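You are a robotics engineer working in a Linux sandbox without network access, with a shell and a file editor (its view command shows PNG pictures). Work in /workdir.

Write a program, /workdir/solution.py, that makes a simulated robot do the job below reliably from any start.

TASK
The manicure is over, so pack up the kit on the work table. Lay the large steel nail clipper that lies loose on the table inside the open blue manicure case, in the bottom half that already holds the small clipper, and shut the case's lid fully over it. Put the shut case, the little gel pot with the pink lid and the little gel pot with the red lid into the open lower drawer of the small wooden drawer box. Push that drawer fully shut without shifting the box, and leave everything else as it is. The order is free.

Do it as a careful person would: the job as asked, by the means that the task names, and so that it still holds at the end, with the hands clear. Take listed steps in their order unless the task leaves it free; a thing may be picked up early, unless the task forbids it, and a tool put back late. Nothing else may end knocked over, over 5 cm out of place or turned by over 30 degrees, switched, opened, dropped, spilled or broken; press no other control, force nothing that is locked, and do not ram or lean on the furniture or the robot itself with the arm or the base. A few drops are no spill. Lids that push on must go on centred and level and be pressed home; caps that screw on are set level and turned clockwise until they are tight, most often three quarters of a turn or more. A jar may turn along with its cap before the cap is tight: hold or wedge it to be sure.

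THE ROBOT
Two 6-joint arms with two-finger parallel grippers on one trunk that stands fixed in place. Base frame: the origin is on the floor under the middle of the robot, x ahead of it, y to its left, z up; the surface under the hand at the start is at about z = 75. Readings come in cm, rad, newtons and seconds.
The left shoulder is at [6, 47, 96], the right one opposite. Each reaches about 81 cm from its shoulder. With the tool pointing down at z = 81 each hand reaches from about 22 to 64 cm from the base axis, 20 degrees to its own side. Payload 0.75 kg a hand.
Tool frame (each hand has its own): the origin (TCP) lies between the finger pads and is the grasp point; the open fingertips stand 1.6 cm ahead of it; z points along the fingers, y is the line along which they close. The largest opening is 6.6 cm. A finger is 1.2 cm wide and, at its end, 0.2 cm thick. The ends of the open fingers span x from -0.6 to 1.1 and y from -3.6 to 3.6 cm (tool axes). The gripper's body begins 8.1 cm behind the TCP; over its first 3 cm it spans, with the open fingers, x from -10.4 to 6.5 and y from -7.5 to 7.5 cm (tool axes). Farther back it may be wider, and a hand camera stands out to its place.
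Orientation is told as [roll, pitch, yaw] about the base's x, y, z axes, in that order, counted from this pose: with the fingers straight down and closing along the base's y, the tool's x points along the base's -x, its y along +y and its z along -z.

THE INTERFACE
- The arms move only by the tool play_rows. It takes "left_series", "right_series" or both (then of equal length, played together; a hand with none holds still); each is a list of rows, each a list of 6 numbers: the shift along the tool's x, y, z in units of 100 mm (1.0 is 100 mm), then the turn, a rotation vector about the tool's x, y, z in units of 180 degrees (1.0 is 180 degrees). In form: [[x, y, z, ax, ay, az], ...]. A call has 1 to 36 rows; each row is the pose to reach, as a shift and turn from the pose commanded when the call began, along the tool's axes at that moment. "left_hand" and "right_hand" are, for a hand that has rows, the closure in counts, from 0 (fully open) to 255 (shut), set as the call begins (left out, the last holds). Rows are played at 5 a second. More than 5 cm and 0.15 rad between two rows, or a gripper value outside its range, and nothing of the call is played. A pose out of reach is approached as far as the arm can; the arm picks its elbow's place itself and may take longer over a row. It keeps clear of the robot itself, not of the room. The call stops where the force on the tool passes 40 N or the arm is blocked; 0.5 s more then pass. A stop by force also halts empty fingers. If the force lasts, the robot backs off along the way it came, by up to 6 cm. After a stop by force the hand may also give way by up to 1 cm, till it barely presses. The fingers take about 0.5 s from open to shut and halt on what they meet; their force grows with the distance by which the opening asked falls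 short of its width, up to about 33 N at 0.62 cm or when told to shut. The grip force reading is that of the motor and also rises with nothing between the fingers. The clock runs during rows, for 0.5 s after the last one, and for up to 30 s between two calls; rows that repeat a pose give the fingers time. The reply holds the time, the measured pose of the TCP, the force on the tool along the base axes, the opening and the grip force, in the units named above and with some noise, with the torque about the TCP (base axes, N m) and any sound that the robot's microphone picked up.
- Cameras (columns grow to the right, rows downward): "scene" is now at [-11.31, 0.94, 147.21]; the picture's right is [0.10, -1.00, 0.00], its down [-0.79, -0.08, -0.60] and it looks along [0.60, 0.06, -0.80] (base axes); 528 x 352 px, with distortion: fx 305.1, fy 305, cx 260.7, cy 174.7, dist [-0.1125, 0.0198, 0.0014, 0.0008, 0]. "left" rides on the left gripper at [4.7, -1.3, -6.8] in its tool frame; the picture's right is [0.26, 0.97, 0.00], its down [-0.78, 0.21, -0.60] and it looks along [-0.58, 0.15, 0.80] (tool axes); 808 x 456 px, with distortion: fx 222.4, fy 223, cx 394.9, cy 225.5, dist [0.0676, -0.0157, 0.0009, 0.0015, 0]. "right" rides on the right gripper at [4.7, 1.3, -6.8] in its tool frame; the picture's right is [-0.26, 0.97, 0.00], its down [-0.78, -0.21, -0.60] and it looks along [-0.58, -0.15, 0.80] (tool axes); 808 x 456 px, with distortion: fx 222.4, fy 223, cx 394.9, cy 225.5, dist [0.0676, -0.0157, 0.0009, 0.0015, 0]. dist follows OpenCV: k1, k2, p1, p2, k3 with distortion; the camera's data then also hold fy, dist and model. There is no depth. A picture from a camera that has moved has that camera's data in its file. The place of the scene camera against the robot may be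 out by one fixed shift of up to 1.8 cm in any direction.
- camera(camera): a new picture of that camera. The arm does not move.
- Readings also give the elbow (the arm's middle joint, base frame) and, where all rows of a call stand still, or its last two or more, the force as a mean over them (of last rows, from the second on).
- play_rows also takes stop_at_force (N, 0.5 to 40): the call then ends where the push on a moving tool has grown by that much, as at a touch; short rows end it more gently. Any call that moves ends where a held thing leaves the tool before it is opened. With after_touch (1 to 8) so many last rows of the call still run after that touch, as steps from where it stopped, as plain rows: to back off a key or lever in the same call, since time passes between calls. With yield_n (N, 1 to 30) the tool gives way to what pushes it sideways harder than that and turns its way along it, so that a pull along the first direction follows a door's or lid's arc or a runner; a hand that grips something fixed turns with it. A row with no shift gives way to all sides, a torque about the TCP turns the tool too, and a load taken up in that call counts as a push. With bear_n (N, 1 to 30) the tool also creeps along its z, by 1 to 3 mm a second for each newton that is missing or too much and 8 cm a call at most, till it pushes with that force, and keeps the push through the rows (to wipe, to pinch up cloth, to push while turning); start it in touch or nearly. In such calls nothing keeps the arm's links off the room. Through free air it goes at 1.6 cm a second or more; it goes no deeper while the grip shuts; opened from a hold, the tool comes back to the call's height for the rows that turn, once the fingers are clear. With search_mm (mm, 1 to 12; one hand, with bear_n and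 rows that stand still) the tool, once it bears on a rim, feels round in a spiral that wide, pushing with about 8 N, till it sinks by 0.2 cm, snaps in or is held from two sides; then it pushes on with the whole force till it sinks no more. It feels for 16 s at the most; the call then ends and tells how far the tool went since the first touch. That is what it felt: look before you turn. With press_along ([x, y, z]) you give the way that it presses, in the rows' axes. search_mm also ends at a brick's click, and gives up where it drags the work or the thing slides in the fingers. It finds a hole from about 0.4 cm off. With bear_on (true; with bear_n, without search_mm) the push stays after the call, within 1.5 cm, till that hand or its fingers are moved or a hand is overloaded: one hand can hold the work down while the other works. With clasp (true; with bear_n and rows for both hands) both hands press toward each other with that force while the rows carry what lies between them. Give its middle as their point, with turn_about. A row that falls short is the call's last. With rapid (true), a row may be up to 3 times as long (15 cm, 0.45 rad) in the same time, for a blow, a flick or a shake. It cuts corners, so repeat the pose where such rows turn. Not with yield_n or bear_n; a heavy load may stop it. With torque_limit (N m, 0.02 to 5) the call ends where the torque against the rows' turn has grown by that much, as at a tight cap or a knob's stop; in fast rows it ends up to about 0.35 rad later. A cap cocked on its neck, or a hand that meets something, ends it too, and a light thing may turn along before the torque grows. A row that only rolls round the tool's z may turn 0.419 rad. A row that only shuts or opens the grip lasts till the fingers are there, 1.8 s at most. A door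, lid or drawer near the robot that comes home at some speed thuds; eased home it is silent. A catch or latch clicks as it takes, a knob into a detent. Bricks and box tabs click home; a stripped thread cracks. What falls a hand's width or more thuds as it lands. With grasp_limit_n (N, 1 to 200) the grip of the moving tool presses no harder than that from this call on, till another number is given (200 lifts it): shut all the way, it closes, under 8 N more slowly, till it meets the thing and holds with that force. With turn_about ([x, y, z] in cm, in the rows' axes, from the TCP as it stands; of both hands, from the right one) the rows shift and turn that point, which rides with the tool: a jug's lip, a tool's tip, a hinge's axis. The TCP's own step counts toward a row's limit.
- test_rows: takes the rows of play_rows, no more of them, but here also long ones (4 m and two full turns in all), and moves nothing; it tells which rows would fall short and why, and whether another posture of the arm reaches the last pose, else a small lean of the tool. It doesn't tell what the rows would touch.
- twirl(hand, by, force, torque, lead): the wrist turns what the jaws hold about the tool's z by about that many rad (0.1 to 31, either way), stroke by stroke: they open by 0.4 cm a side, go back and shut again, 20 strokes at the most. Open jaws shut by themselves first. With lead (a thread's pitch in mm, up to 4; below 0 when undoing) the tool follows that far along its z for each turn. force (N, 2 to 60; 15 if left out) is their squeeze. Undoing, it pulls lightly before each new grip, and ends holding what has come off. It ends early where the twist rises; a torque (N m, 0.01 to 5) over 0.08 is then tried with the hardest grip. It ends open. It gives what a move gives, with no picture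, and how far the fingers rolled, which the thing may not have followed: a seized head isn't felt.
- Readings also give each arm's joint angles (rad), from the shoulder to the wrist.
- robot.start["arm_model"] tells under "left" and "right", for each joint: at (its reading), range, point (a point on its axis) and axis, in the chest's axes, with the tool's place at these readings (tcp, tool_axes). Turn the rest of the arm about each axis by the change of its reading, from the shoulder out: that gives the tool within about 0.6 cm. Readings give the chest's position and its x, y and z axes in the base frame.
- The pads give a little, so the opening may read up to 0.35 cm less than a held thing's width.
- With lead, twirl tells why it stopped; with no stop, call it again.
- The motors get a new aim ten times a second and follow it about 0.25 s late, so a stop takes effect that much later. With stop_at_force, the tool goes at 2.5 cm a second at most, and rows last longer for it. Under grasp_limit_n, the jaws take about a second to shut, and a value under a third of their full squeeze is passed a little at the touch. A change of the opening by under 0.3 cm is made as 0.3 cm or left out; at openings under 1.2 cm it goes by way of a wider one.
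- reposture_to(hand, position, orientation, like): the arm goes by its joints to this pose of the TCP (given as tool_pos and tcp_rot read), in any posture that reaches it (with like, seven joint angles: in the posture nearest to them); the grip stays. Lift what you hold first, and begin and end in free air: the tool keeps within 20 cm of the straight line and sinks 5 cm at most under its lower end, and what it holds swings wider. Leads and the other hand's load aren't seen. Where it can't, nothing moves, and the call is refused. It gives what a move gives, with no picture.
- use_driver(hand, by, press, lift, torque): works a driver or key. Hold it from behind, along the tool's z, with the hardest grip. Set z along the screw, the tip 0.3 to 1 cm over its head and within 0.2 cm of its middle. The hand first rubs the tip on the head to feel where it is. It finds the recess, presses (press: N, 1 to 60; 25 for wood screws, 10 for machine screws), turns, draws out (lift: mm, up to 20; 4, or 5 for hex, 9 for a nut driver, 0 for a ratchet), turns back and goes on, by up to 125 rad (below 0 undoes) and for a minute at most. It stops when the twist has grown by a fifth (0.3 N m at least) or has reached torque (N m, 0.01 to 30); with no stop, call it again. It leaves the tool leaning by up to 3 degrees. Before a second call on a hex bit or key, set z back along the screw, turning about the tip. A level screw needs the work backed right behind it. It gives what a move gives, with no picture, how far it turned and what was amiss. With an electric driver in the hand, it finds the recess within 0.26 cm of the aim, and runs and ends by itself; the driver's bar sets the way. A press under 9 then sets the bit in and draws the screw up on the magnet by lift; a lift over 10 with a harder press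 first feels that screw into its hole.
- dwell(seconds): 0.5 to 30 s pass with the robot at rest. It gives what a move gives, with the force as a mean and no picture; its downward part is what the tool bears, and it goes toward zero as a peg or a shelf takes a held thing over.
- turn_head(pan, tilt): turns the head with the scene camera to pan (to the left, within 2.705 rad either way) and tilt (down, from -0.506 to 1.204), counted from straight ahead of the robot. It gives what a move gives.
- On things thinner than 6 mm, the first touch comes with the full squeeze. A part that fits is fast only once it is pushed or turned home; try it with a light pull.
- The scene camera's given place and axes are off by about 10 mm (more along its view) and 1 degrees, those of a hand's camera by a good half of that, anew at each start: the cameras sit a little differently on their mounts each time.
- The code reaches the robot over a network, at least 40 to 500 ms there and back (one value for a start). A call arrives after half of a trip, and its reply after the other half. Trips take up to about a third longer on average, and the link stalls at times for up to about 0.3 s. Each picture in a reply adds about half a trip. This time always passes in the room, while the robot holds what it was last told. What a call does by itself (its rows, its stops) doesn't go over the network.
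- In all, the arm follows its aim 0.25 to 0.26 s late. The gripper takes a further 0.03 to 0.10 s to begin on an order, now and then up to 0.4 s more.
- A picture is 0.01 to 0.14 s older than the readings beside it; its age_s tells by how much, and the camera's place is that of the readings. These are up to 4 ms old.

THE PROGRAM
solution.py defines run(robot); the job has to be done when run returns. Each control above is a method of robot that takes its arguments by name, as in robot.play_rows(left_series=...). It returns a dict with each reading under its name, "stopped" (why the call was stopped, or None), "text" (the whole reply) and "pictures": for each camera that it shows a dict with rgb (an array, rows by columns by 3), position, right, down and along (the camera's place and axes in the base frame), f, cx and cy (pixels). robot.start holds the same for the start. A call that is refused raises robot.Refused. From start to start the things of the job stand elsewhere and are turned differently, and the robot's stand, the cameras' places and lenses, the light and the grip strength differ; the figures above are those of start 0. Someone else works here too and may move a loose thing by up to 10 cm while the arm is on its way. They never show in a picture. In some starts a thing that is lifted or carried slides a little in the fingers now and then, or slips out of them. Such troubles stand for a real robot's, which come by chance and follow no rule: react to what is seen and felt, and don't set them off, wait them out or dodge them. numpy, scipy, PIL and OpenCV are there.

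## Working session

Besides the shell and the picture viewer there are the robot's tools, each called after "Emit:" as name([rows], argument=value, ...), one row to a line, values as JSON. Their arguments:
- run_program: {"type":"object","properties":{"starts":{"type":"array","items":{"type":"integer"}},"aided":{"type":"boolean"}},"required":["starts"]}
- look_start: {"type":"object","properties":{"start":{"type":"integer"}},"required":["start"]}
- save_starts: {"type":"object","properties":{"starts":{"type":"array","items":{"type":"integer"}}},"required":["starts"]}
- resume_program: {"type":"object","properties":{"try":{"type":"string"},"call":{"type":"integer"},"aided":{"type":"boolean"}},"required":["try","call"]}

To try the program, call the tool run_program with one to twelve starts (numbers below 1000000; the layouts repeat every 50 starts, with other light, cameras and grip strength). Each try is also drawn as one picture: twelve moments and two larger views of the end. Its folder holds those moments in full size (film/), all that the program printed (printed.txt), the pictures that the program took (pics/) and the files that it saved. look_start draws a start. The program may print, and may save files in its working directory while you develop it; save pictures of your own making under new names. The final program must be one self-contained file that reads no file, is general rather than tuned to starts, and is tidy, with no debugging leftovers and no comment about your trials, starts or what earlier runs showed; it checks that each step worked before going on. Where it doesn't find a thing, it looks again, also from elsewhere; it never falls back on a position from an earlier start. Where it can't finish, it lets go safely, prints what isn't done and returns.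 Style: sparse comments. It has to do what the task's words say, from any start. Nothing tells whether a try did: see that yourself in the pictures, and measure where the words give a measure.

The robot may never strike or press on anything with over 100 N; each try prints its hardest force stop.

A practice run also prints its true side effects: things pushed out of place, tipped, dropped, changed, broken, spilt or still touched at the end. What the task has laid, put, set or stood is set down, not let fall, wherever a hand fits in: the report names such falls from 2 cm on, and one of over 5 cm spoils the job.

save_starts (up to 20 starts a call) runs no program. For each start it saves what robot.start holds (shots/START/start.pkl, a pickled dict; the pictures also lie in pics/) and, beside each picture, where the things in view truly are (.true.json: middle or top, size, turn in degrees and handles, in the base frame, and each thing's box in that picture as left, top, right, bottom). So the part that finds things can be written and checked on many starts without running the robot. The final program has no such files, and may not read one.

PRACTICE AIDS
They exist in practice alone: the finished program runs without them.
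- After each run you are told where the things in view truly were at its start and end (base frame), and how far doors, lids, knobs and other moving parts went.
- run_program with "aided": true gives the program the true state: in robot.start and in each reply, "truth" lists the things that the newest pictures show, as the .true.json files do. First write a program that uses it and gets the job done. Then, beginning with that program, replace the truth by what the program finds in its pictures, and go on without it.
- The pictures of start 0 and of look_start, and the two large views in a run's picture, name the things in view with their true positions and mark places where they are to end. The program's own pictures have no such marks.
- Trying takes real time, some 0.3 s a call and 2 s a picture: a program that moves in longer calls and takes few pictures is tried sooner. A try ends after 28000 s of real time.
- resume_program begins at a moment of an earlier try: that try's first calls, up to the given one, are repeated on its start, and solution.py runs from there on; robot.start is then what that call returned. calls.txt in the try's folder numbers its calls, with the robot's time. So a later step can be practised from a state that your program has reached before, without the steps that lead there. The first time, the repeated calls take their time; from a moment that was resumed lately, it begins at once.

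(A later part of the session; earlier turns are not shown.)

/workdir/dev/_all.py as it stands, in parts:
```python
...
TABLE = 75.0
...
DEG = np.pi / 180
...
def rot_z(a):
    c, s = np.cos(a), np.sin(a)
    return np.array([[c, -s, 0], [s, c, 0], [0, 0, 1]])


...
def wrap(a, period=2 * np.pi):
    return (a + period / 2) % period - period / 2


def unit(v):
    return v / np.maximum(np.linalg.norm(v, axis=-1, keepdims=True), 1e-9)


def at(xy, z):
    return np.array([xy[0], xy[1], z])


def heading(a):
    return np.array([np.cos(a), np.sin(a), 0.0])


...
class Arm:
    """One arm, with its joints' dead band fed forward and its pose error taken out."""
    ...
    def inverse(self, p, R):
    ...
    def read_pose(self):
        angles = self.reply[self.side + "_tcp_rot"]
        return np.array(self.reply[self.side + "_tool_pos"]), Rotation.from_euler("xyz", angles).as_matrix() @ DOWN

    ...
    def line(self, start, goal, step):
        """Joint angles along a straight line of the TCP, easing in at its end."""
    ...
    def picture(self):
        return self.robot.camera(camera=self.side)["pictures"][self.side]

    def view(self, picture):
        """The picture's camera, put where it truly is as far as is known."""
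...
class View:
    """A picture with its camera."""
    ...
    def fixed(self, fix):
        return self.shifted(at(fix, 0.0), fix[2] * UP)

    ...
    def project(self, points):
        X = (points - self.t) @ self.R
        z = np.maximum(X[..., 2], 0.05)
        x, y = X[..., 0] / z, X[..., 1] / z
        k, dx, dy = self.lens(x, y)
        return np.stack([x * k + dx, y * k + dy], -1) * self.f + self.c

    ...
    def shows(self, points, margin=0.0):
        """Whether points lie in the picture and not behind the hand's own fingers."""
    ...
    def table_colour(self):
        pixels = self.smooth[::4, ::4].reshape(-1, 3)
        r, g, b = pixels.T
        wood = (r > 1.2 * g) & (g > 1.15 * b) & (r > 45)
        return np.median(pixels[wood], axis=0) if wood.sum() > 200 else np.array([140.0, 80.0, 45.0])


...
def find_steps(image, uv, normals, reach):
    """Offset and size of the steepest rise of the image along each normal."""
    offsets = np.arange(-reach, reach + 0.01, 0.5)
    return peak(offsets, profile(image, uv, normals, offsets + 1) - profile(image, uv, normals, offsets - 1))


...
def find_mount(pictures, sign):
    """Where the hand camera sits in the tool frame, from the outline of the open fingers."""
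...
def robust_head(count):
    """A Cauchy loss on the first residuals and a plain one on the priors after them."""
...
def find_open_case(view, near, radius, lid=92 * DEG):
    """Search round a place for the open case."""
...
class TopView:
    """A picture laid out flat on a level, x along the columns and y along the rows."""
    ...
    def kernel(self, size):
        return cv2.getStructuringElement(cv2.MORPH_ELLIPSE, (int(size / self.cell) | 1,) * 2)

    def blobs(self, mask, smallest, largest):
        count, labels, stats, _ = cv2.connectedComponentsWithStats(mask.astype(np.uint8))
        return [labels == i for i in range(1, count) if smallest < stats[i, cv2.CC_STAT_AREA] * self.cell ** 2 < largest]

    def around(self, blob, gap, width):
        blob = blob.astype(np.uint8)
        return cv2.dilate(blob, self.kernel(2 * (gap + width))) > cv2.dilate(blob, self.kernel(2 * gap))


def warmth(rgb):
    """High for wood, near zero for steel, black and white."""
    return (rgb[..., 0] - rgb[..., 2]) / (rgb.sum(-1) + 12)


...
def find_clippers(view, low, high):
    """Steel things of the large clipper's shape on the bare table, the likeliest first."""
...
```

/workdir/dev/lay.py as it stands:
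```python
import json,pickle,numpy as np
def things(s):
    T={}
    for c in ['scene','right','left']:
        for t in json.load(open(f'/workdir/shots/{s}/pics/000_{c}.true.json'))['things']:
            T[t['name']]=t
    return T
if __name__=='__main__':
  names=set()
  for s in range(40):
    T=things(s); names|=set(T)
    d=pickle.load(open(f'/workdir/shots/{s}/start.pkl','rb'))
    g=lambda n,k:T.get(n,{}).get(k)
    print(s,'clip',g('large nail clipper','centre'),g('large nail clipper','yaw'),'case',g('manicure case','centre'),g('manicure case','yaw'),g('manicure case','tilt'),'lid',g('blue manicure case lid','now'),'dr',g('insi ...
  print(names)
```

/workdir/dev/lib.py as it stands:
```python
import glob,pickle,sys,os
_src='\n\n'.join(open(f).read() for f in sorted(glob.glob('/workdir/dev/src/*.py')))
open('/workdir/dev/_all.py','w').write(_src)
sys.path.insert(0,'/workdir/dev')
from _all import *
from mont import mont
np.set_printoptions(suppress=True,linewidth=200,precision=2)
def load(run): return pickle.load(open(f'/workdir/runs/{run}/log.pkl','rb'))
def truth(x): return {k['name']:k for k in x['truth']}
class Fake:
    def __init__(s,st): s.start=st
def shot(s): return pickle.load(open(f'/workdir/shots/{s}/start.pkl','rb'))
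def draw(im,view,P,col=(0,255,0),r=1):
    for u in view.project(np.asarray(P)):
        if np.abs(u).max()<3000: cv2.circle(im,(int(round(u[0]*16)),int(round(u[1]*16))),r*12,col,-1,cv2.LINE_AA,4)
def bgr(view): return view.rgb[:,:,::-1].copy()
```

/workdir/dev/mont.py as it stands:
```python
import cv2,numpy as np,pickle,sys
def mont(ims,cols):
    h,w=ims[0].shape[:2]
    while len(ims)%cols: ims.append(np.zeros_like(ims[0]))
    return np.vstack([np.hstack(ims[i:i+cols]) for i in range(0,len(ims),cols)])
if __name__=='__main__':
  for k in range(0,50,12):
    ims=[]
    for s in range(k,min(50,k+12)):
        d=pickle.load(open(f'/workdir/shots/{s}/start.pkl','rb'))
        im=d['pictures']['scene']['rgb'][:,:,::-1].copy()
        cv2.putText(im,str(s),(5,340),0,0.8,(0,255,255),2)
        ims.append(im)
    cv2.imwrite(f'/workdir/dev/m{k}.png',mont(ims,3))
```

```bash
cd /workdir/dev; cat > t9.py <<'E'
from lib import *
from lay import things
import json
rows=[]
W={}
for s in range(50):
    T=things(s); c=T['manicure case']; d=T['inside of the drawer box lower drawer']['top']; k=T.get('large nail clipper',{'centre':[0,0],'yaw':0})
    xy=np.array(c['centre'][:2]); b=np.degrees(np.arctan2(xy[1]+47,xy[0]-6)); kk=np.array(k['centre'][:2])
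    rows.append((np.hypot(xy[0]-6,xy[1]+47),f"{s:2d} dr {d[0]:.0f},{d[1]:.0f} case {xy[0]:.0f},{xy[1]:.0f} yaw {c['yaw']:.0f} R {np.hypot(xy[0]-6,xy[1]+47):.0f} rel {(c['yaw']-b+90)%180-90:.0f} L {np.hypot(xy[0]-6,xy[1]-47):.0f} | clip {kk[0]:.0f},{kk[1]:.0f} yaw {k['yaw']:.0f} R {np.hypot(kk[0]-6,kk[1]+47):.0f} gap {np.linalg.norm(kk-xy):.0f} now {T['drawer box lower drawer']['now']}"))
for r in sorted(rows): print(r[1])
E
python3 t9.py
```

```text
21 dr 45,10 case 29,-30 yaw -111 R 29 rel 32 L 80 | clip 45,-32 yaw 173 R 42 gap 16 now 14.0
11 dr 45,15 case 25,-20 yaw -147 R 33 rel -22 L 70 | clip 40,-25 yaw 121 R 41 gap 16 now 14.0
49 dr 45,10 case 38,-34 yaw -71 R 35 rel 87 L 87 | clip 31,-35 yaw 101 R 28 gap 7 now 14.0
13 dr 40,10 case 35,-26 yaw -101 R 36 rel 43 L 79 | clip 44,-26 yaw -23 R 44 gap 9 now 14.0
33 dr 50,10 case 37,-27 yaw 28 R 37 rel -4 L 80 | clip 38,-40 yaw -38 R 32 gap 13 now 14.0
23 dr 50,10 case 38,-26 yaw 96 R 38 rel 62 L 80 | clip 56,-28 yaw 25 R 54 gap 19 now 14.0
25 dr 55,15 case 34,-21 yaw -87 R 38 rel 50 L 73 | clip 38,-31 yaw -61 R 35 gap 11 now 14.0
17 dr 40,15 case 31,-18 yaw 164 R 38 rel -65 L 70 | clip 30,-42 yaw -39 R 25 gap 24 now 14.0
39 dr 40,15 case 36,-23 yaw 154 R 39 rel -64 L 76 | clip 23,-36 yaw 168 R 20 gap 19 now 14.0
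 7 dr 50,15 case 39,-25 yaw 34 R 40 rel 0 L 79 | clip 36,-34 yaw -13 R 32 gap 10 now 14.0
 0 dr 50,10 case 45,-35 yaw 39 R 41 rel 22 L 91 | clip 55,-35 yaw -179 R 50 gap 10 now 14.0
48 dr 45,15 case 37,-19 yaw -99 R 42 rel 40 L 73 | clip 46,-34 yaw 138 R 42 gap 17 now 14.0
16 dr 50,15 case 40,-22 yaw 34 R 42 rel -2 L 77 | clip 40,-44 yaw -73 R 34 gap 21 now 14.0
 9 dr 40,15 case 41,-24 yaw -2 R 42 rel -36 L 79 | clip 29,-28 yaw -142 R 30 gap 13 now 14.0
46 dr 40,15 case 42,-24 yaw 15 R 43 rel -17 L 80 | clip 0,0 yaw 0 R 47 gap 49 now 14.0
29 dr 45,20 case 36,-14 yaw 135 R 44 rel 88 L 68 | clip 43,-30 yaw -105 R 41 gap 17 now 14.0
26 dr 45,15 case 27,-7 yaw -156 R 46 rel -38 L 58 | clip 41,-29 yaw 11 R 39 gap 26 now 14.0
45 dr 55,15 case 33,-10 yaw -131 R 46 rel -4 L 64 | clip 59,-20 yaw 128 R 60 gap 28 now 14.0
 5 dr 45,10 case 46,-26 yaw 7 R 46 rel -21 L 83 | clip 35,-40 yaw 95 R 30 gap 18 now 14.0
14 dr 45,15 case 37,-13 yaw 31 R 46 rel -17 L 67 | clip 36,-32 yaw 174 R 34 gap 19 now 14.0
38 dr 45,10 case 39,-14 yaw -92 R 46 rel 43 L 70 | clip 49,-26 yaw 102 R 48 gap 15 now 14.0
 8 dr 50,20 case 39,-14 yaw 74 R 46 rel 29 L 70 | clip 0,0 yaw 0 R 47 gap 42 now 14.0
34 dr 45,15 case 31,-8 yaw -164 R 47 rel -41 L 60 | clip 36,-42 yaw -28 R 30 gap 35 now 14.0
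 4 dr 45,20 case 27,-4 yaw 170 R 48 rel -74 L 55 | clip 0,0 yaw 0 R 47 gap 27 now 14.0
44 dr 60,20 case 40,-13 yaw 15 R 48 rel -30 L 69 | clip 0,0 yaw 0 R 47 gap 42 now 14.0
 3 dr 50,10 case 46,-18 yaw 50 R 49 rel 14 L 76 | clip 33,-30 yaw 129 R 32 gap 17 now 14.0
10 dr 45,10 case 48,-21 yaw -79 R 49 rel 69 L 80 | clip 34,-26 yaw -20 R 35 gap 14 now 14.0
40 dr 50,15 case 38,-8 yaw -60 R 50 rel 70 L 64 | clip 0,0 yaw 0 R 47 gap 39 now 14.0
30 dr 45,10 case 45,-16 yaw -119 R 50 rel 22 L 74 | clip 46,-35 yaw -96 R 42 gap 20 now 14.0
42 dr 50,15 case 48,-20 yaw 55 R 50 rel 22 L 79 | clip 42,-39 yaw -95 R 37 gap 20 now 14.0
18 dr 45,15 case 47,-18 yaw -72 R 50 rel 72 L 76 | clip 37,-34 yaw 174 R 34 gap 19 now 14.0
36 dr 45,15 case 47,-17 yaw -9 R 51 rel -46 L 76 | clip 42,-43 yaw 99 R 36 gap 27 now 14.0
 6 dr 45,20 case 42,-10 yaw -73 R 51 rel 61 L 67 | clip 26,-27 yaw -35 R 28 gap 23 now 14.0
43 dr 45,15 case 33,-3 yaw -177 R 51 rel -55 L 57 | clip 26,-22 yaw -10 R 32 gap 20 now 14.0
 2 dr 45,20 case 46,-15 yaw -175 R 51 rel -33 L 74 | clip 25,-23 yaw 47 R 31 gap 23 now 14.0
47 dr 45,10 case 51,-22 yaw 28 R 52 rel -1 L 82 | clip 29,-33 yaw -58 R 27 gap 25 now 14.0
 1 dr 45,15 case 44,-11 yaw 32 R 52 rel -12 L 69 | clip 44,-34 yaw 159 R 40 gap 23 now 14.0
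32 dr 45,15 case 48,-14 yaw -70 R 54 rel 72 L 74 | clip 45,-29 yaw -27 R 42 gap 16 now 14.0
41 dr 45,15 case 51,-16 yaw 122 R 54 rel 88 L 78 | clip 40,-18 yaw -56 R 45 gap 10 now 14.0
37 dr 50,15 case 41,-5 yaw 43 R 55 rel -7 L 62 | clip 44,-15 yaw 38 R 50 gap 11 now 14.0
19 dr 50,10 case 53,-17 yaw 172 R 56 rel -40 L 80 | clip 55,-31 yaw -2 R 51 gap 14 now 14.0
28 dr 40,20 case 36,0 yaw 127 R 56 rel 69 L 55 | clip 38,-32 yaw 69 R 35 gap 32 now 14.0
22 dr 45,10 case 50,-11 yaw -142 R 57 rel -1 L 73 | clip 33,-22 yaw -92 R 37 gap 20 now 14.0
35 dr 45,20 case 50,-10 yaw 169 R 57 rel -51 L 72 | clip 0,0 yaw 0 R 47 gap 51 now 14.0
20 dr 45,15 case 44,-3 yaw 151 R 58 rel -78 L 63 | clip 36,-38 yaw -177 R 32 gap 36 now 14.0
12 dr 50,15 case 52,-10 yaw 37 R 59 rel -2 L 73 | clip 34,-30 yaw -99 R 33 gap 26 now 14.0
24 dr 50,15 case 48,-6 yaw -49 R 59 rel 87 L 68 | clip 0,0 yaw 0 R 47 gap 49 now 14.0
27 dr 45,15 case 49,-4 yaw -178 R 61 rel -43 L 67 | clip 41,-26 yaw 146 R 41 gap 23 now 14.0
15 dr 45,15 case 44,1 yaw 174 R 61 rel -57 L 60 | clip 0,0 yaw 0 R 47 gap 44 now 14.0
31 dr 50,20 case 53,-6 yaw 124 R 63 rel 83 L 71 | clip 43,-35 yaw 92 R 38 gap 31 now 14.0
```

```bash
cd /workdir/dev; cat > t10.py <<'E'
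from lib import *
from lay import things
# all scene pictures laid flat relative to the drawer: median shows the fixed furniture, spread the loose things
tops=[]
for s in range(50):
    T=things(s); d=np.array(T['inside of the drawer box lower drawer']['top'])
    v=View(shot(s)['pictures']['scene'])
    t=TopView(v,d[:2]+[-32,-85],d[:2]+[32.01,50.01],TABLE,.125); tops.append(t.rgb[:1080,:512]/v.table_colour()[0]*140)
m=np.median(tops,0)
im=np.ascontiguousarray(np.clip(m*1.2,0,255).astype(np.uint8).transpose(1,0,2)[::-1,::-1,::-1])
def px(p): return (int((50-p[1])*8),int((32-p[0])*8))
for s in range(50):
    T=things(s); d=np.array(T['inside of the drawer box lower drawer']['top'])
    for n,col,l in (('manicure case',(255,0,0),5),('large nail clipper',(255,255,255),2.5)):
        if n in T:
            c=np.array(T[n]['centre'])-d; h=heading(T[n]['yaw']*DEG)*l; cv2.line(im,px(c-h),px(c+h),col,1,cv2.LINE_AA)
for y in range(-80,50,10): cv2.putText(im,str(y),(px((0,y))[0]-8,505),0,.4,(0,255,255))
for x in range(-30,31,10): cv2.putText(im,str(x),(2,px((x,0))[1]+4),0,.4,(0,255,255))
cv2.imwrite('a.png',cv2.resize(im,None,fx=1.5,fy=1.5))
E
python3 t10.py
```

```text
(no output)
```

View /workdir/dev/a.png

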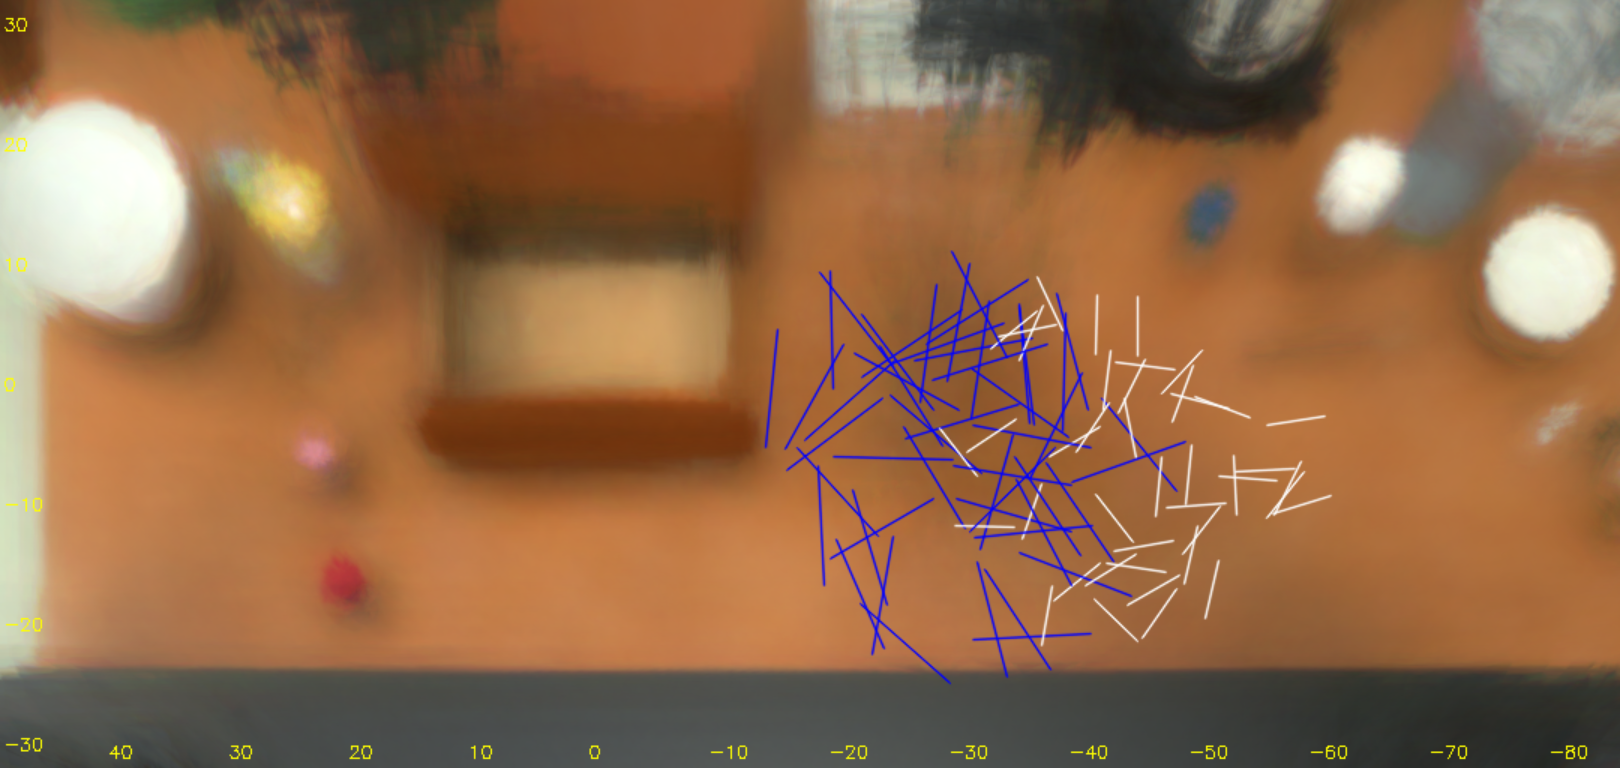

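```bash
cd /workdir/dev; cat > t11.py <<'E'
from lib import *
from lay import things
st=shot(0)
for j in st['arm_model']['left']['joints'] if 'joints' in st['arm_model']['left'] else [st['arm_model']['left']]: print(j)
A=Arm(Fake(st),'left'); print(A.inverse(*A.read_pose()), st['left_joint angles'])
ims=[]
for s in (0,5,13,15,21,27,31,44):
    v=View(shot(s)['pictures']['scene']); r,g,b=v.smooth.transpose(2,0,1); w=v.table_colour()
    hue=(g-b)/np.maximum(r-b,8); print(s,w,(w[1]-w[2])/(w[0]-w[2]))
    h=cv2.applyColorMap(np.clip((hue+.25)*200,0,255).astype(np.uint8),cv2.COLORMAP_JET); h[(r-b<8)]=0
    ims+= [bgr(v)[:210,60:500],h[:210,60:500]]
cv2.imwrite('a.png',mont(ims,4))
E
python3 t11.py
```

```text
{'at': [0.9437, 0.47525, 0.0, 1.08263, 0.00087, 1.59907, 0.94195], 'range': [[-3.05433, 3.05433], [-1.81514, 1.22173], [0.0, 0.0], [0.03491, 3.10669], [-3.05433, 3.05433], [-1.8326, 2.19911], [-3.05433, 3.05433]], 'point': [[6.0, 47.0, -4.8], [6.0, 47.0, 0.0], [6.0, 47.0, 0.0], [17.16, 31.6, 23.95], [28.9, 15.4, 24.21], [34.77, 7.31, 24.33], [34.66, 7.43, 13.86]], 'axis': [[0.0, 0.0, -1.0], [0.8097, 0.5868, 0.0], [0.0, 0.0, 0.0], [0.8097, 0.5868, 0.0], [-0.5868, 0.8097, -0.0128], [0.8097, 0.5868, -0.0008], [0.0097, -0.012, 0.9999]], 'slides': [False, False, False, False, False, False, False], 'tcp': [34.58, 7.55, 4.36], 'tool_axes': [[-1.0, 0.0009, 0.0089], [0.001, 0.9999, 0.012], [-0.0089, 0.012, -0.9999]]}
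[0.94 0.47 1.08 0.   1.6  0.94] [0.944, 0.475, 0.0, 1.082, 0.0, 1.599, 0.942]
0 [111.84  67.79  34.73] 0.42873287
5 [105.5   67.39  38.12] 0.4343829
13 [88.86 57.36 29.51] 0.4693081
15 [95.64 57.62 32.7 ] 0.39588872
21 [139.37  91.02  50.91] 0.4534863
27 [139.36  88.18  47.02] 0.44574314
31 [106.54  67.45  37.6 ] 0.43293467
44 [115.8   72.72  37.83] 0.44747663
```

View /workdir/dev/a.png

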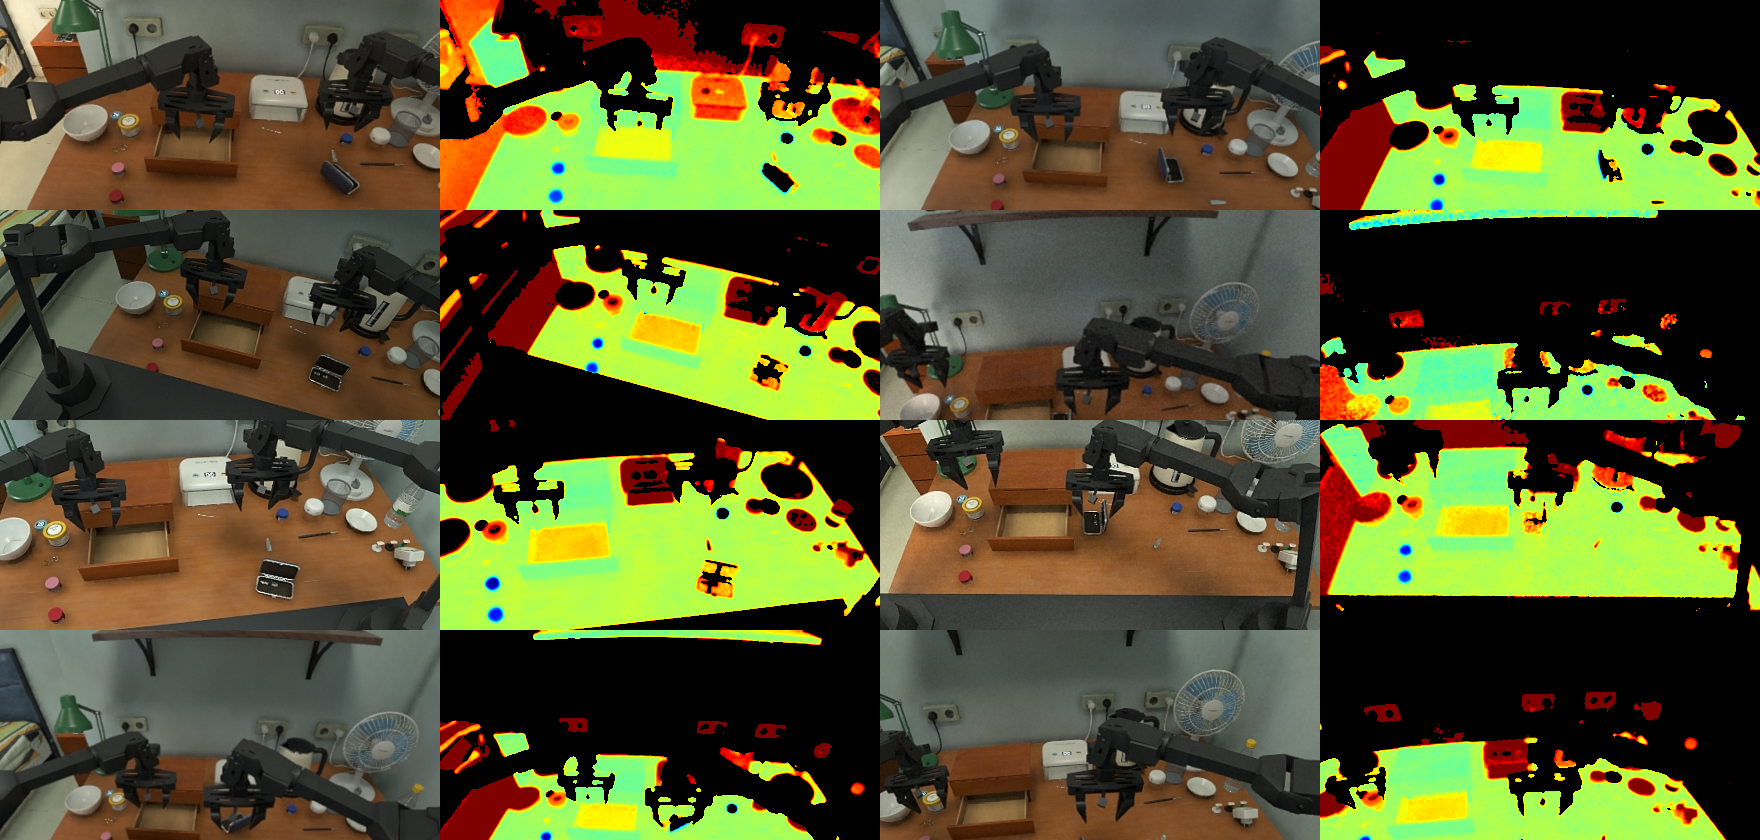

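```bash
cd /workdir/dev; cat > src/55_drawer.py <<'E'
HALF_BOX, HALF_INSIDE, HALF_WALLS, PANEL = 13.5, 10.8, 11.25, 0.8
FLOOR, WALL_TOP, PANEL_TOP, LINTEL, BOX_TOP = (TABLE + h for h in (1.6, 5.9, 6.7, 7.1, 14.2))


@dataclass
class Drawer:
    """Its frame lies under the middle of the box's front, with x into the box."""
    xy: np.ndarray
    yaw: float = 0.0
    out: float = 14.0
    score: float = 0.0

    def world(self, points):
        return np.asarray(points) @ rot_z(self.yaw).T + at(self.xy, 0.0)

    def local(self, points):
        return (points - at(self.xy, 0.0)) @ rot_z(self.yaw)

    def holds(self, xy):
        x, y, _ = self.local(at(xy, 0.0))
        return PANEL - self.out < x < 3.5 and abs(y) < HALF_INSIDE

    def outline(self, eye):
        """The border of the pale inside as seen from eye, both in the drawer's frame, clockwise."""
        front = PANEL - self.out
        lines = [([front, HALF_WALLS, WALL_TOP], [-1.5, HALF_WALLS, WALL_TOP]), ([0, 8, LINTEL], [0, -8, LINTEL]),
                 ([-1.5, -HALF_WALLS, WALL_TOP], [front, -HALF_WALLS, WALL_TOP])]
        z = PANEL_TOP if eye[0] < front else FLOOR
        lines.append(([front, -9, z], [front, 9, z]))
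        ends = np.array(lines)
        points = ends[:, :1] + (ends[:, 1:] - ends[:, :1]) * np.linspace(0.08, 0.95, 20)[:, None]
        use = np.repeat([eye[1] < HALF_WALLS + 1, eye[0] < -1, eye[1] > -HALF_WALLS - 1, True], 20)
        return points.reshape(-1, 3), np.repeat(unit(ends[:, 1] - ends[:, 0]), 20, axis=0), use


def hue_image(view, rgb=None):
    """Zero for the table's wood, above it toward yellow and below it toward red and pink."""
    def hue(c):
        return (c[..., 1] - c[..., 2]) / np.maximum(c[..., 0] - c[..., 2], 6)
    return hue(view.smooth if rgb is None else rgb) - hue(view.table_colour())


def fit_drawer(view, guess, reaches=(1.8, 0.9, 0.5, 0.3)):
    """Refine the open drawer by the border of its pale inside."""
    pale = np.clip(hue_image(view), -0.12, 0.2)
    start = np.r_[guess.xy, guess.yaw, guess.out, 0, 0, 0]
    spread = np.r_[5, 5, 0.3, 0.15 if guess.score else 1.0, view.spread]
    x = start.copy()
    for reach in reaches:
        drawer, seen = Drawer(x[:2], *x[2:4]), view.fixed(x[4:])
        eye = drawer.local(seen.t)
        local, tangents, use = drawer.outline(eye)
        use &= seen.shows(drawer.world(local), 0.25)
        if use.sum() < 20:
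            return replace(guess, score=0.0), np.zeros(3)
        points = drawer.world(local[use])
        uv, normals = seen.normals(points, tangents[use] @ rot_z(drawer.yaw).T)
        scale = seen.scale(points)
        offset, size = find_steps(pale, uv, -normals, np.ceil(reach * np.median(scale)) + 1)
        found, weight = uv - offset[:, None] * normals, np.clip((size - 0.015) / 0.03, 0, 1)
        noise = 0.5 + 0.04 * scale

        def misfit(x):
            trial = Drawer(x[:2], *x[2:4])
            edge = trial.outline(eye)[0][use]
            gap = ((view.fixed(x[4:]).project(trial.world(edge)) - found) * normals).sum(1)
            return np.r_[gap * weight / noise, 2 * (x - start) / spread]

        result = least_squares(misfit, x, x_scale=spread, max_nfev=12, loss=robust_head(use.sum()))
        x = result.x
    good = weight * (np.abs(result.fun[:use.sum()]) < 1.8)
    return Drawer(x[:2], *x[2:4], score=good.sum() / (use.sum() + 8)), x[4:]


def find_drawers(view, low, high):
    top = TopView(view, low, high, PANEL_TOP, 0.3)
    hue = hue_image(view, cv2.GaussianBlur(top.rgb, (0, 0), 1.5))
    pale = (hue > 0.06) & (hue < 0.35) & (warmth(top.rgb) > 0.12) & top.valid
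    found = []
    for blob in top.blobs(cv2.morphologyEx(pale.astype(np.uint8), cv2.MORPH_OPEN, top.kernel(2.0)), 120, 420):
        centre, sides, angle = cv2.minAreaRect(top.points[blob][:, :2].astype(np.float32))
        yaw = wrap(angle * DEG + (np.pi / 2 if sides[0] > sides[1] else 0), np.pi)
        guess = Drawer(np.array(centre) + heading(yaw)[:2] * min(sides) / 2, yaw, min(sides) + PANEL)
        found.append(fit_drawer(view, guess)[0])
    return sorted(found, key=lambda d: -d.score)


POT_RADIUS, POT_HEIGHT = 1.9, 2.4


@dataclass
class Pot:
    xy: np.ndarray
    colour: str
    score: float


def find_pots(view, low, high, floor=TABLE):
    """Round pink and red lids of a gel pot's size, the likeliest first."""
    pixels = view.scale(at((low + high) / 2, floor))
    top = TopView(view, low - 4, high + 4, floor + POT_HEIGHT - 0.4, float(np.clip(0.6 / pixels, 0.08, 0.2)))
    r, g, b = np.moveaxis(top.rgb, -1, 0)
    wood = view.table_colour()
    rosy = (hue_image(view, top.rgb) < -0.27) & (r > 1.2 * g) & (r > b) & (r > 0.33 * wood[0]) & top.valid
    found = []
    for blob in top.blobs(cv2.morphologyEx(rosy.astype(np.uint8), cv2.MORPH_OPEN, top.kernel(0.6)), 4.0, 24.0):
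        points = top.points[blob][:, :2]
        radii = 2 * np.sqrt(np.linalg.eigvalsh(np.cov(points.T)))
        whole = top.valid[top.around(blob, 0.0, 0.3)].mean()
        fault = ((radii - [POT_RADIUS, POT_RADIUS + 0.2]) ** 2).sum() / (0.3 + 0.8 / pixels) ** 2 + ((1 - whole) / 0.15) ** 2
        colour = "pink" if np.median(b[blob] / r[blob]) > 0.55 else "red"
        found.append(Pot(points.mean(0), colour, np.exp(-fault / 4)))
    return sorted(found, key=lambda p: -p.score)


def find_dark_patches(view, low, high):
    """Middles and long axes of dark patches of about the case's size that lie on wood."""
    top = TopView(view, low - 8, high + 8, TABLE + 1.5, 0.25)
    wood = view.table_colour()
    dark = ((warmth(top.rgb) < 0.4 * warmth(wood)) | (top.rgb[..., 0] < 0.3 * wood[0])) & top.valid
    found = []
    for blob in top.blobs(cv2.morphologyEx(dark.astype(np.uint8), cv2.MORPH_OPEN, top.kernel(2.2)), 25, 200):
        points = top.points[blob][:, :2]
        if np.median(top.rgb[blob].max(-1)) < 0.85 * wood[0]:
            axis = np.linalg.eigh(np.cov(points.T))[1][:, 1]
            found.append((points.mean(0), np.arctan2(axis[1], axis[0])))
    return found
E
cat > t12.py <<'E'
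from lib import *
from lay import things
import time
lo,hi=np.array([19.,-55]),np.array([75.,55])
for s in range(50):
    T=things(s); v=View(shot(s)['pictures']['scene']); t=time.time()
    d=np.array(T['inside of the drawer box lower drawer']['top'][:2])+[7.2,0]
    D=find_drawers(v,lo,hi); P=find_pots(v,lo,hi); c=np.array(T['manicure case']['centre'][:2])
    B=find_dark_patches(v,lo,hi); C=sorted([find_open_case(v,b[0],5)[0] for b in B],key=lambda c:-c.score)
    K=find_clippers(v,np.array([20.,-50]),np.array([65.,0])); k=np.array(T.get('large nail clipper',{'centre':[0,0]})['centre'][:2])
    f=lambda a:'(%.1f,%.1f)'%tuple(a)
    print(s,'D',*[f'{f(x.xy-d)} {x.yaw/DEG:.0f} {x.out:.1f} {x.score:.2f}' for x in D],'| P',*[f"{p.colour[0]}{f(p.xy-T[p.colour+' gel pot']['centre'][:2])}{p.score:.1f}" for p in P],'| C',*[f"{f(x.xy-c)} {wrap(x.yaw-T['manicure case']['yaw']*DEG)/DEG:.0f} {x.score:.2f}" for x in C[:2]],'| K',*[f'{f(x.xy-k)}{x.score:.2f}' for x in K[:2] if x.score>.02])
print(time.time()-t)
E
python3 t12.py
```

```text
0 D (-0.6,-0.6) 0 13.2 0.80 | P r(0.2,-1.0)1.0 p(-0.1,-1.1)1.0 | C (-0.2,0.9) -0 0.53 (28.7,-19.1) -51 0.15 | K (0.3,-0.2)0.90 (-11.4,-4.8)0.53
1 D (0.5,0.8) -2 13.8 0.81 | P r(1.1,1.6)0.9 p(1.4,1.6)0.9 | C (-1.1,0.4) -0 0.60 | K (0.1,0.1)0.93 (25.7,-4.5)0.75
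2 D (1.7,2.7) 0 13.6 0.83 | P r(2.3,2.9)0.9 p(2.6,3.1)0.8 | C (0.2,2.3) 0 0.73 (35.0,67.0) -159 0.15 | K (2.0,2.0)0.71 (41.1,2.8)0.22
3 D (0.0,-1.8) -1 13.6 0.84 | P r(3.5,0.1)1.0 p(4.0,0.1)0.9 | C (2.5,-2.3) -2 0.57 | K (2.3,-2.1)0.92Traceback (most recent call last):
  File "/workdir/dev/t12.py", line 12, in <module>
    print(s,'D',*[f'{f(x.xy-d)} {x.yaw/DEG:.0f} {x.out:.1f} {x.score:.2f}' for x in D],'| P',*[f"{p.colour[0]}{f(p.xy-T[p.colour+' gel pot']['centre'][:2])}{p.score:.1f}" for p in P],'| C',*[f"{f(x.xy-c)} {wrap(x.yaw-T['manicure case']['yaw']*DEG)/DEG:.0f} {x.score:.2f}" for x in C[:2]],'| K',*[f'{f(x.xy-k)}{x.score:.2f}' for x in K[:2] if x.score>.02])
                                                                                                                      ~^^^^^^^^^^^^^^^^^^^^^
KeyError: 'pink gel pot'
```

```bash
cd /workdir/dev; sed -i "s/T\[p.colour+' gel pot'\]\['centre'\]\[:2\]/(d+{'p':[-15,22],'r':[-25,20]}[p.colour[0]])/" t12.py; sed -i "s/for x in C\[:2\]\]/for x in C[:2] if x.score>.2]/" t12.py; python3 t12.py | tail -n +5
```

```text
4 D (-1.7,1.6) -0 13.0 0.84 | P r(-0.4,1.6)1.0 p(-0.4,1.5)0.9 | C (52.4,63.5) -137 0.27 | K (36.5,-35.3)0.91 (44.5,-4.6)0.70
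5 D (-0.9,1.0) 1 13.3 0.88 | P r(-0.6,0.3)1.0 p(-0.9,0.2)1.0 | C (-0.1,0.6) -0 0.59 | K (0.0,0.6)0.74 (19.8,17.5)0.29
6 D (-2.1,-0.1) -1 13.3 0.85 | P r(-0.9,0.7)0.9 p(-1.0,0.5)0.9 | C (38.3,69.5) -28 0.30 | K (-1.6,-0.7)0.79 (23.3,19.7)0.38
7 D (-1.8,-0.6) -2 12.7 0.77 | P r(-0.0,-0.6)1.0 p(-0.3,-0.7)0.9 | C (0.6,0.5) 0 0.70 | K (23.6,38.8)0.72 (0.1,0.8)0.65
8 D (-0.7,-0.7) -0 13.1 0.66 | P r(0.8,-0.5)1.0 p(0.8,-0.6)0.9 | C (0.3,-0.4) -0 0.75 | K (42.6,-29.9)0.90 (61.8,-9.5)0.18
9 D (-0.5,0.1) 1 13.1 0.88 | P r(1.0,0.1)1.0 p(0.7,0.0)0.9 | C (0.3,1.0) 0 0.73 | K (0.9,0.5)0.79 (21.7,7.2)0.62
10 D (-2.9,0.2) 1 12.9 0.90 | P r(-1.9,0.1)1.0 p(-1.9,0.2)1.0 | C (-0.8,0.5) -178 0.53 | K (-1.0,0.0)0.85 (25.4,-0.3)0.21
11 D (-2.0,1.1) 0 13.5 0.87 | P r(-1.7,1.1)1.0 p(-1.6,1.2)0.9 | C (-2.6,0.4) 1 0.62 | K (-1.1,-0.0)0.87 (21.1,4.1)0.60
12 D (1.7,2.4) 0 14.3 0.86 | P r(0.9,3.0)1.0 p(1.6,3.1)0.9 p(11.5,-42.2)0.0 | C (1.1,-0.0) -1 0.58 | K (0.8,-0.9)0.80 (16.2,16.4)0.24
13 D (0.6,0.0) -1 13.2 0.89 | P r(1.4,-0.0)1.0 p(1.3,-0.1)1.0 | C (0.3,0.6) -0 0.72 | K (-9.2,1.7)0.30 (19.1,-13.7)0.23
14 D (-2.1,1.3) 0 13.2 0.84 | P r(-1.1,1.1)1.0 p(-1.2,1.1)1.0 | C (-1.3,1.2) 0 0.69 | K (-0.7,1.1)0.89 (-3.5,17.1)0.59
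15 D (-1.1,0.4) 1 13.6 0.70 | P r(-0.9,0.1)1.0 p(-0.7,0.3)1.0 | C (-0.8,-0.1) -2 0.39 | K (40.1,-38.0)0.88 (45.1,-0.6)0.11
16 D (0.6,-0.3) 1 13.6 0.84 | P r(1.0,-0.9)1.0 p(1.0,-0.8)0.9 | C (1.1,-0.4) 1 0.71 | K (2.5,-1.1)0.70 (25.8,23.8)0.14
17 D (-1.9,1.8) -1 13.0 0.86 | P r(-0.4,2.2)1.0 p(-0.5,2.1)0.9 | C (-1.6,1.5) 179 0.73 | K (-1.5,2.1)0.71 (-0.3,28.4)0.62
18 D (2.5,1.9) -1 13.8 0.84 | P r(2.7,2.6)1.0 p(3.3,2.6)0.9 | C (-0.3,1.4) -2 0.54 | K (1.3,0.2)0.90 (9.4,19.1)0.59
19 D (-1.8,-0.2) 1 13.4 0.85 | P r(-0.0,-0.1)1.0 p(-0.0,0.0)0.9 | C (-0.6,-0.5) 179 0.64 | K (-4.2,13.6)0.99 (2.0,-1.0)0.97
20 D (1.3,-0.4) 0 13.8 0.76 | P r(1.3,-0.1)0.9 p(1.7,0.0)0.8 | C (42.5,57.2) -159 0.22 | K (0.8,-2.2)0.75 (15.1,27.5)0.71
21 D (0.5,3.1) -0 13.8 0.87 | P r(0.6,3.7)0.9 p(1.0,3.9)0.8 | C (-0.9,2.8) -1 0.74 | K (0.3,2.4)0.87 (24.4,-1.8)0.22
22 D (-0.7,1.2) -1 13.2 0.84 | P r(1.1,1.8)1.0 p(1.1,1.6)1.0 | C | K (-0.5,2.0)0.82 (15.3,13.3)0.15
23 D (-1.7,-0.3) 0 13.3 0.79 | P r(0.6,0.4)0.9 p(0.8,0.5)0.8 | C (0.0,0.3) 0 0.75 | K (1.2,-0.6)0.92 (-18.0,5.4)0.42
24 D (1.2,0.7) 1 13.3 0.85 | P r(1.5,0.3)0.9 p(1.6,0.4)0.9 | C (2.7,0.7) -178 0.59 | K (49.2,-39.5)0.76 (68.8,-27.5)0.04
25 D (0.8,-0.7) -2 13.6 0.72 | P r(1.4,-0.7)1.0 p(1.5,-0.7)0.8 | C (-0.2,-0.1) -0 0.65 | K (0.8,-1.0)0.76 (-4.8,10.8)0.53
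26 D (1.6,0.5) 1 13.9 0.86 | P r(1.2,0.5)1.0 p(1.5,0.6)1.0 | C (-1.1,-0.6) 1 0.73 | K (2.8,-2.1)0.79 (21.2,22.5)0.19
27 D (-0.9,1.1) -1 13.4 0.85 | P p(-0.1,1.0)1.0 r(-0.1,1.0)1.0 | C (-0.8,0.9) -0 0.51 (31.9,61.5) 23 0.26 | K (-0.4,0.9)0.82 (20.3,22.2)0.38
28 D (-0.8,0.7) 0 13.3 0.82 | P p(-0.0,0.5)1.0 r(0.0,0.5)1.0 | C (-0.4,0.5) -0 0.78 | K (0.3,0.3)0.85 (24.9,2.5)0.39
29 D (-2.5,-0.2) -0 12.7 0.85 | P r(-1.0,-0.1)1.0 p(-1.1,-0.2)0.9 | C (-1.6,0.1) -1 0.76 | K (-1.4,-0.2)0.81 (-11.5,18.7)0.65
30 D (-3.1,0.9) -0 13.3 0.86 | P r(-0.2,2.2)1.0 p(0.1,2.3)0.9 | C (-2.5,1.5) -0 0.67 | K (-0.7,1.0)0.85 (9.2,19.7)0.38
31 D (-3.1,-0.6) 1 13.1 0.83 | P r(-2.3,-1.3)1.0 p(-2.4,-1.2)1.0 | C | K (-1.2,-0.7)0.85 (7.7,33.4)0.09
32 D (-3.2,-0.3) 0 13.2 0.89 | P r(-1.0,0.3)1.0 p(-0.9,0.2)0.9 | C (29.9,68.5) -54 0.21 | K (-0.3,-1.0)0.86 (8.4,12.0)0.43
33 D (-2.6,1.1) -0 13.3 0.83 | P r(-1.9,1.0)1.0 p(-2.2,0.8)1.0 | C (-2.0,1.5) -0 0.64 | K (-2.7,2.0)0.93 (-3.0,11.4)0.34
34 D (0.5,1.2) -0 13.3 0.86 | P r(1.1,1.4)1.0 p(1.4,1.5)0.9 | C (-0.6,0.7) 0 0.69 | K (1.5,-0.6)0.77 (26.7,32.8)0.57
35 D (0.8,0.7) 2 13.6 0.78 | P r(1.3,0.4)1.0 p(1.5,0.6)0.9 | C (-0.2,0.4) 1 0.55 | K (47.2,-26.0)0.82 (59.5,-15.8)0.21
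36 D (-1.0,-1.1) -1 13.4 0.87 | P r(-0.4,-1.0)1.0 p(-0.4,-1.0)0.9 | C (-1.1,-1.3) 1 0.78 | K (-0.6,-1.5)0.79 (9.9,23.7)0.42
37 D (1.0,0.6) -0 13.6 0.72 | P r(1.0,0.3)0.9 p(1.1,0.4)0.8 | C (0.7,-0.2) 0 0.73 | K (1.8,-0.2)0.87 (-4.0,6.5)0.38
38 D (-2.0,1.6) 1 13.3 0.86 | P r(-0.8,1.6)1.0 p(-0.8,1.8)0.9 | C (-1.6,2.2) -0 0.71 | K (-0.1,1.7)0.83 (19.5,-9.4)0.17
39 D (-0.5,-1.4) -1 13.1 0.88 | P r(1.1,-1.4)1.0 p(0.7,-1.5)0.9 | C (0.5,-0.6) -0 0.72 | K (19.0,5.2)0.72 (1.3,-0.2)0.22
40 D (1.5,-1.9) -0 13.3 0.78 | P r(2.9,-1.3)1.0 p(3.1,-1.5)0.9 | C (-0.2,-1.5) -2 0.68 | K (44.1,-44.7)0.88 (38.3,-12.0)0.66
41 D (-1.3,-1.3) 0 13.5 0.83 | P r(-0.4,-1.0)1.0 p(-0.3,-1.2)1.0 | C | K (-1.1,-2.2)0.94 (6.0,0.7)0.35
42 D (-3.8,-0.0) -1 12.7 0.70 | P r(-1.7,0.3)1.0 p(-1.8,0.1)0.9 | C (-2.3,0.5) -0 0.50 | K (-2.7,0.9)0.89 (21.1,22.5)0.52
43 D (0.8,1.7) 1 13.5 0.88 | P r(0.6,1.4)0.9 p(0.8,1.6)0.8 | C (-0.7,0.8) 1 0.67 (48.8,61.2) -150 0.36 | K (1.8,0.1)0.72 (14.5,20.0)0.65
44 D (-1.1,0.4) 0 13.4 0.78 (-40.4,-37.7) 1 10.5 0.48 | P r(-0.5,0.5)0.9 p(-0.4,0.5)0.9 | C (-2.1,-0.6) 1 0.71 (36.2,70.6) -161 0.23 | K (67.1,-54.7)0.93 (43.7,-35.2)0.85
45 D (-1.3,0.3) 1 13.2 0.81 | P r(1.2,0.8)0.9 p(1.4,1.0)0.9 | C (-0.6,0.1) 2 0.70 (41.4,-46.9) 8 0.25 | K (2.8,-0.0)0.70 (7.2,6.8)0.11
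46 D (-1.7,-1.9) -0 13.1 0.79 | P p(-0.2,-2.2)1.0 r(0.1,-1.9)1.0 p(10.7,-60.4)0.0 | C (-0.8,-2.4) -1 0.66 | K (24.0,-19.8)0.92 (38.3,-28.1)0.71
47 D (-1.3,-1.8) -0 13.6 0.76 | P r(1.1,-0.5)1.0 p(1.4,-0.4)1.0 | C (0.1,-1.8) 1 0.65 | K (20.4,6.5)0.95 (1.2,-2.6)0.81
48 D (-0.3,-0.2) 0 13.3 0.88 | P r(0.8,0.1)1.0 p(0.7,0.1)0.9 | C (-0.4,0.5) 1 0.64 (43.0,74.0) 131 0.29 | K (0.7,0.3)0.87 (20.1,7.0)0.11
49 D (1.4,0.0) 1 13.2 0.86 | P r(3.6,0.2)1.0 p(3.8,0.5)0.9 | C (3.2,0.8) 1 0.67 | K (5.0,-0.8)0.82 (10.6,-0.2)0.47
0.7659585475921631
```

```bash
cd /workdir/dev; cat > t13.py <<'E'
from lib import *
L=load('010_start26')
P={x['call'][0]:x for x in L[1:] if x['call'][1]=='camera'}
A=Arm(Fake(L[0]),'left'); A.mount,q=find_mount([P[3]['pictures']['left']],-1)
ims=[]
for n in (3,6,8,10,12,14,16,18,22,24):
    v=A.view(P[n]['pictures']['left'])
    d,fix=fit_drawer(v,Drawer(np.array([53.,14.2]),0.02,13.4)); w=v.fixed(fix)
    print(n,d.xy,round(d.yaw/DEG,1),round(d.out,2),round(d.score,2),fix*[57,57,1],[(p.colour,p.xy.round(1).tolist(),round(p.score,2)) for p in find_pots(w,np.array([20,25.]),np.array([45,45.]))])
    im=bgr(v); p,t,u=d.outline(d.local(w.t)); p=d.world(p); draw(im,w,p[u&w.shows(p,.25)]); ims.append(im[:330,150:700])
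cv2.imwrite('a.png',mont(ims[1:],3))
E
python3 t13.py
```

```text
3 [53.  14.2] 1.1 13.4 0.0 [0. 0. 0.] [('pink', [36.5, 37.3], np.float64(1.0)), ('red', [26.7, 35.6], np.float64(0.97))]
6 [51.38 15.31] -1.2 13.67 0.89 [-0.21 -0.82  0.41] [('pink', [37.3, 37.9], np.float64(0.78))]
8 [51.31 15.16] -1.2 13.68 0.88 [-0.44 -0.46  0.41] [('pink', [37.2, 37.7], np.float64(0.66))]
10 [51.41 15.42] -1.1 13.5 0.87 [ 0.   -0.72  0.12] []
12 [53.11 14.83] -1.3 13.4 0.46 [-0.05  0.   -0.  ] [('red', [26.8, 35.5], np.float64(0.94)), ('pink', [36.5, 37.0], np.float64(0.17))]
14 [51.59 15.05] -1.0 13.76 0.85 [-0.79 -0.79  0.46] [('pink', [37.6, 37.2], np.float64(0.13)), ('red', [28.3, 34.8], np.float64(0.01))]
16 [51.94 12.89] -1.1 14.09 0.82 [-5.29 -0.57  0.9 ] []
18 [51.88 15.19] -0.9 13.76 0.87 [-0.44 -0.4   0.41] [('pink', [37.8, 37.5], np.float64(0.81))]
22 [51.26 15.39] -0.9 13.76 0.89 [-0.07 -0.61  0.35] [('pink', [37.0, 37.9], np.float64(0.86)), ('red', [27.3, 36.2], np.float64(0.16))]
24 [50.9  14.66] -1.1 13.39 0.85 [-0.82 -0.89  0.04] [('pink', [27.4, 35.1], np.float64(0.76)), ('pink', [36.4, 36.7], np.float64(0.04))]
```

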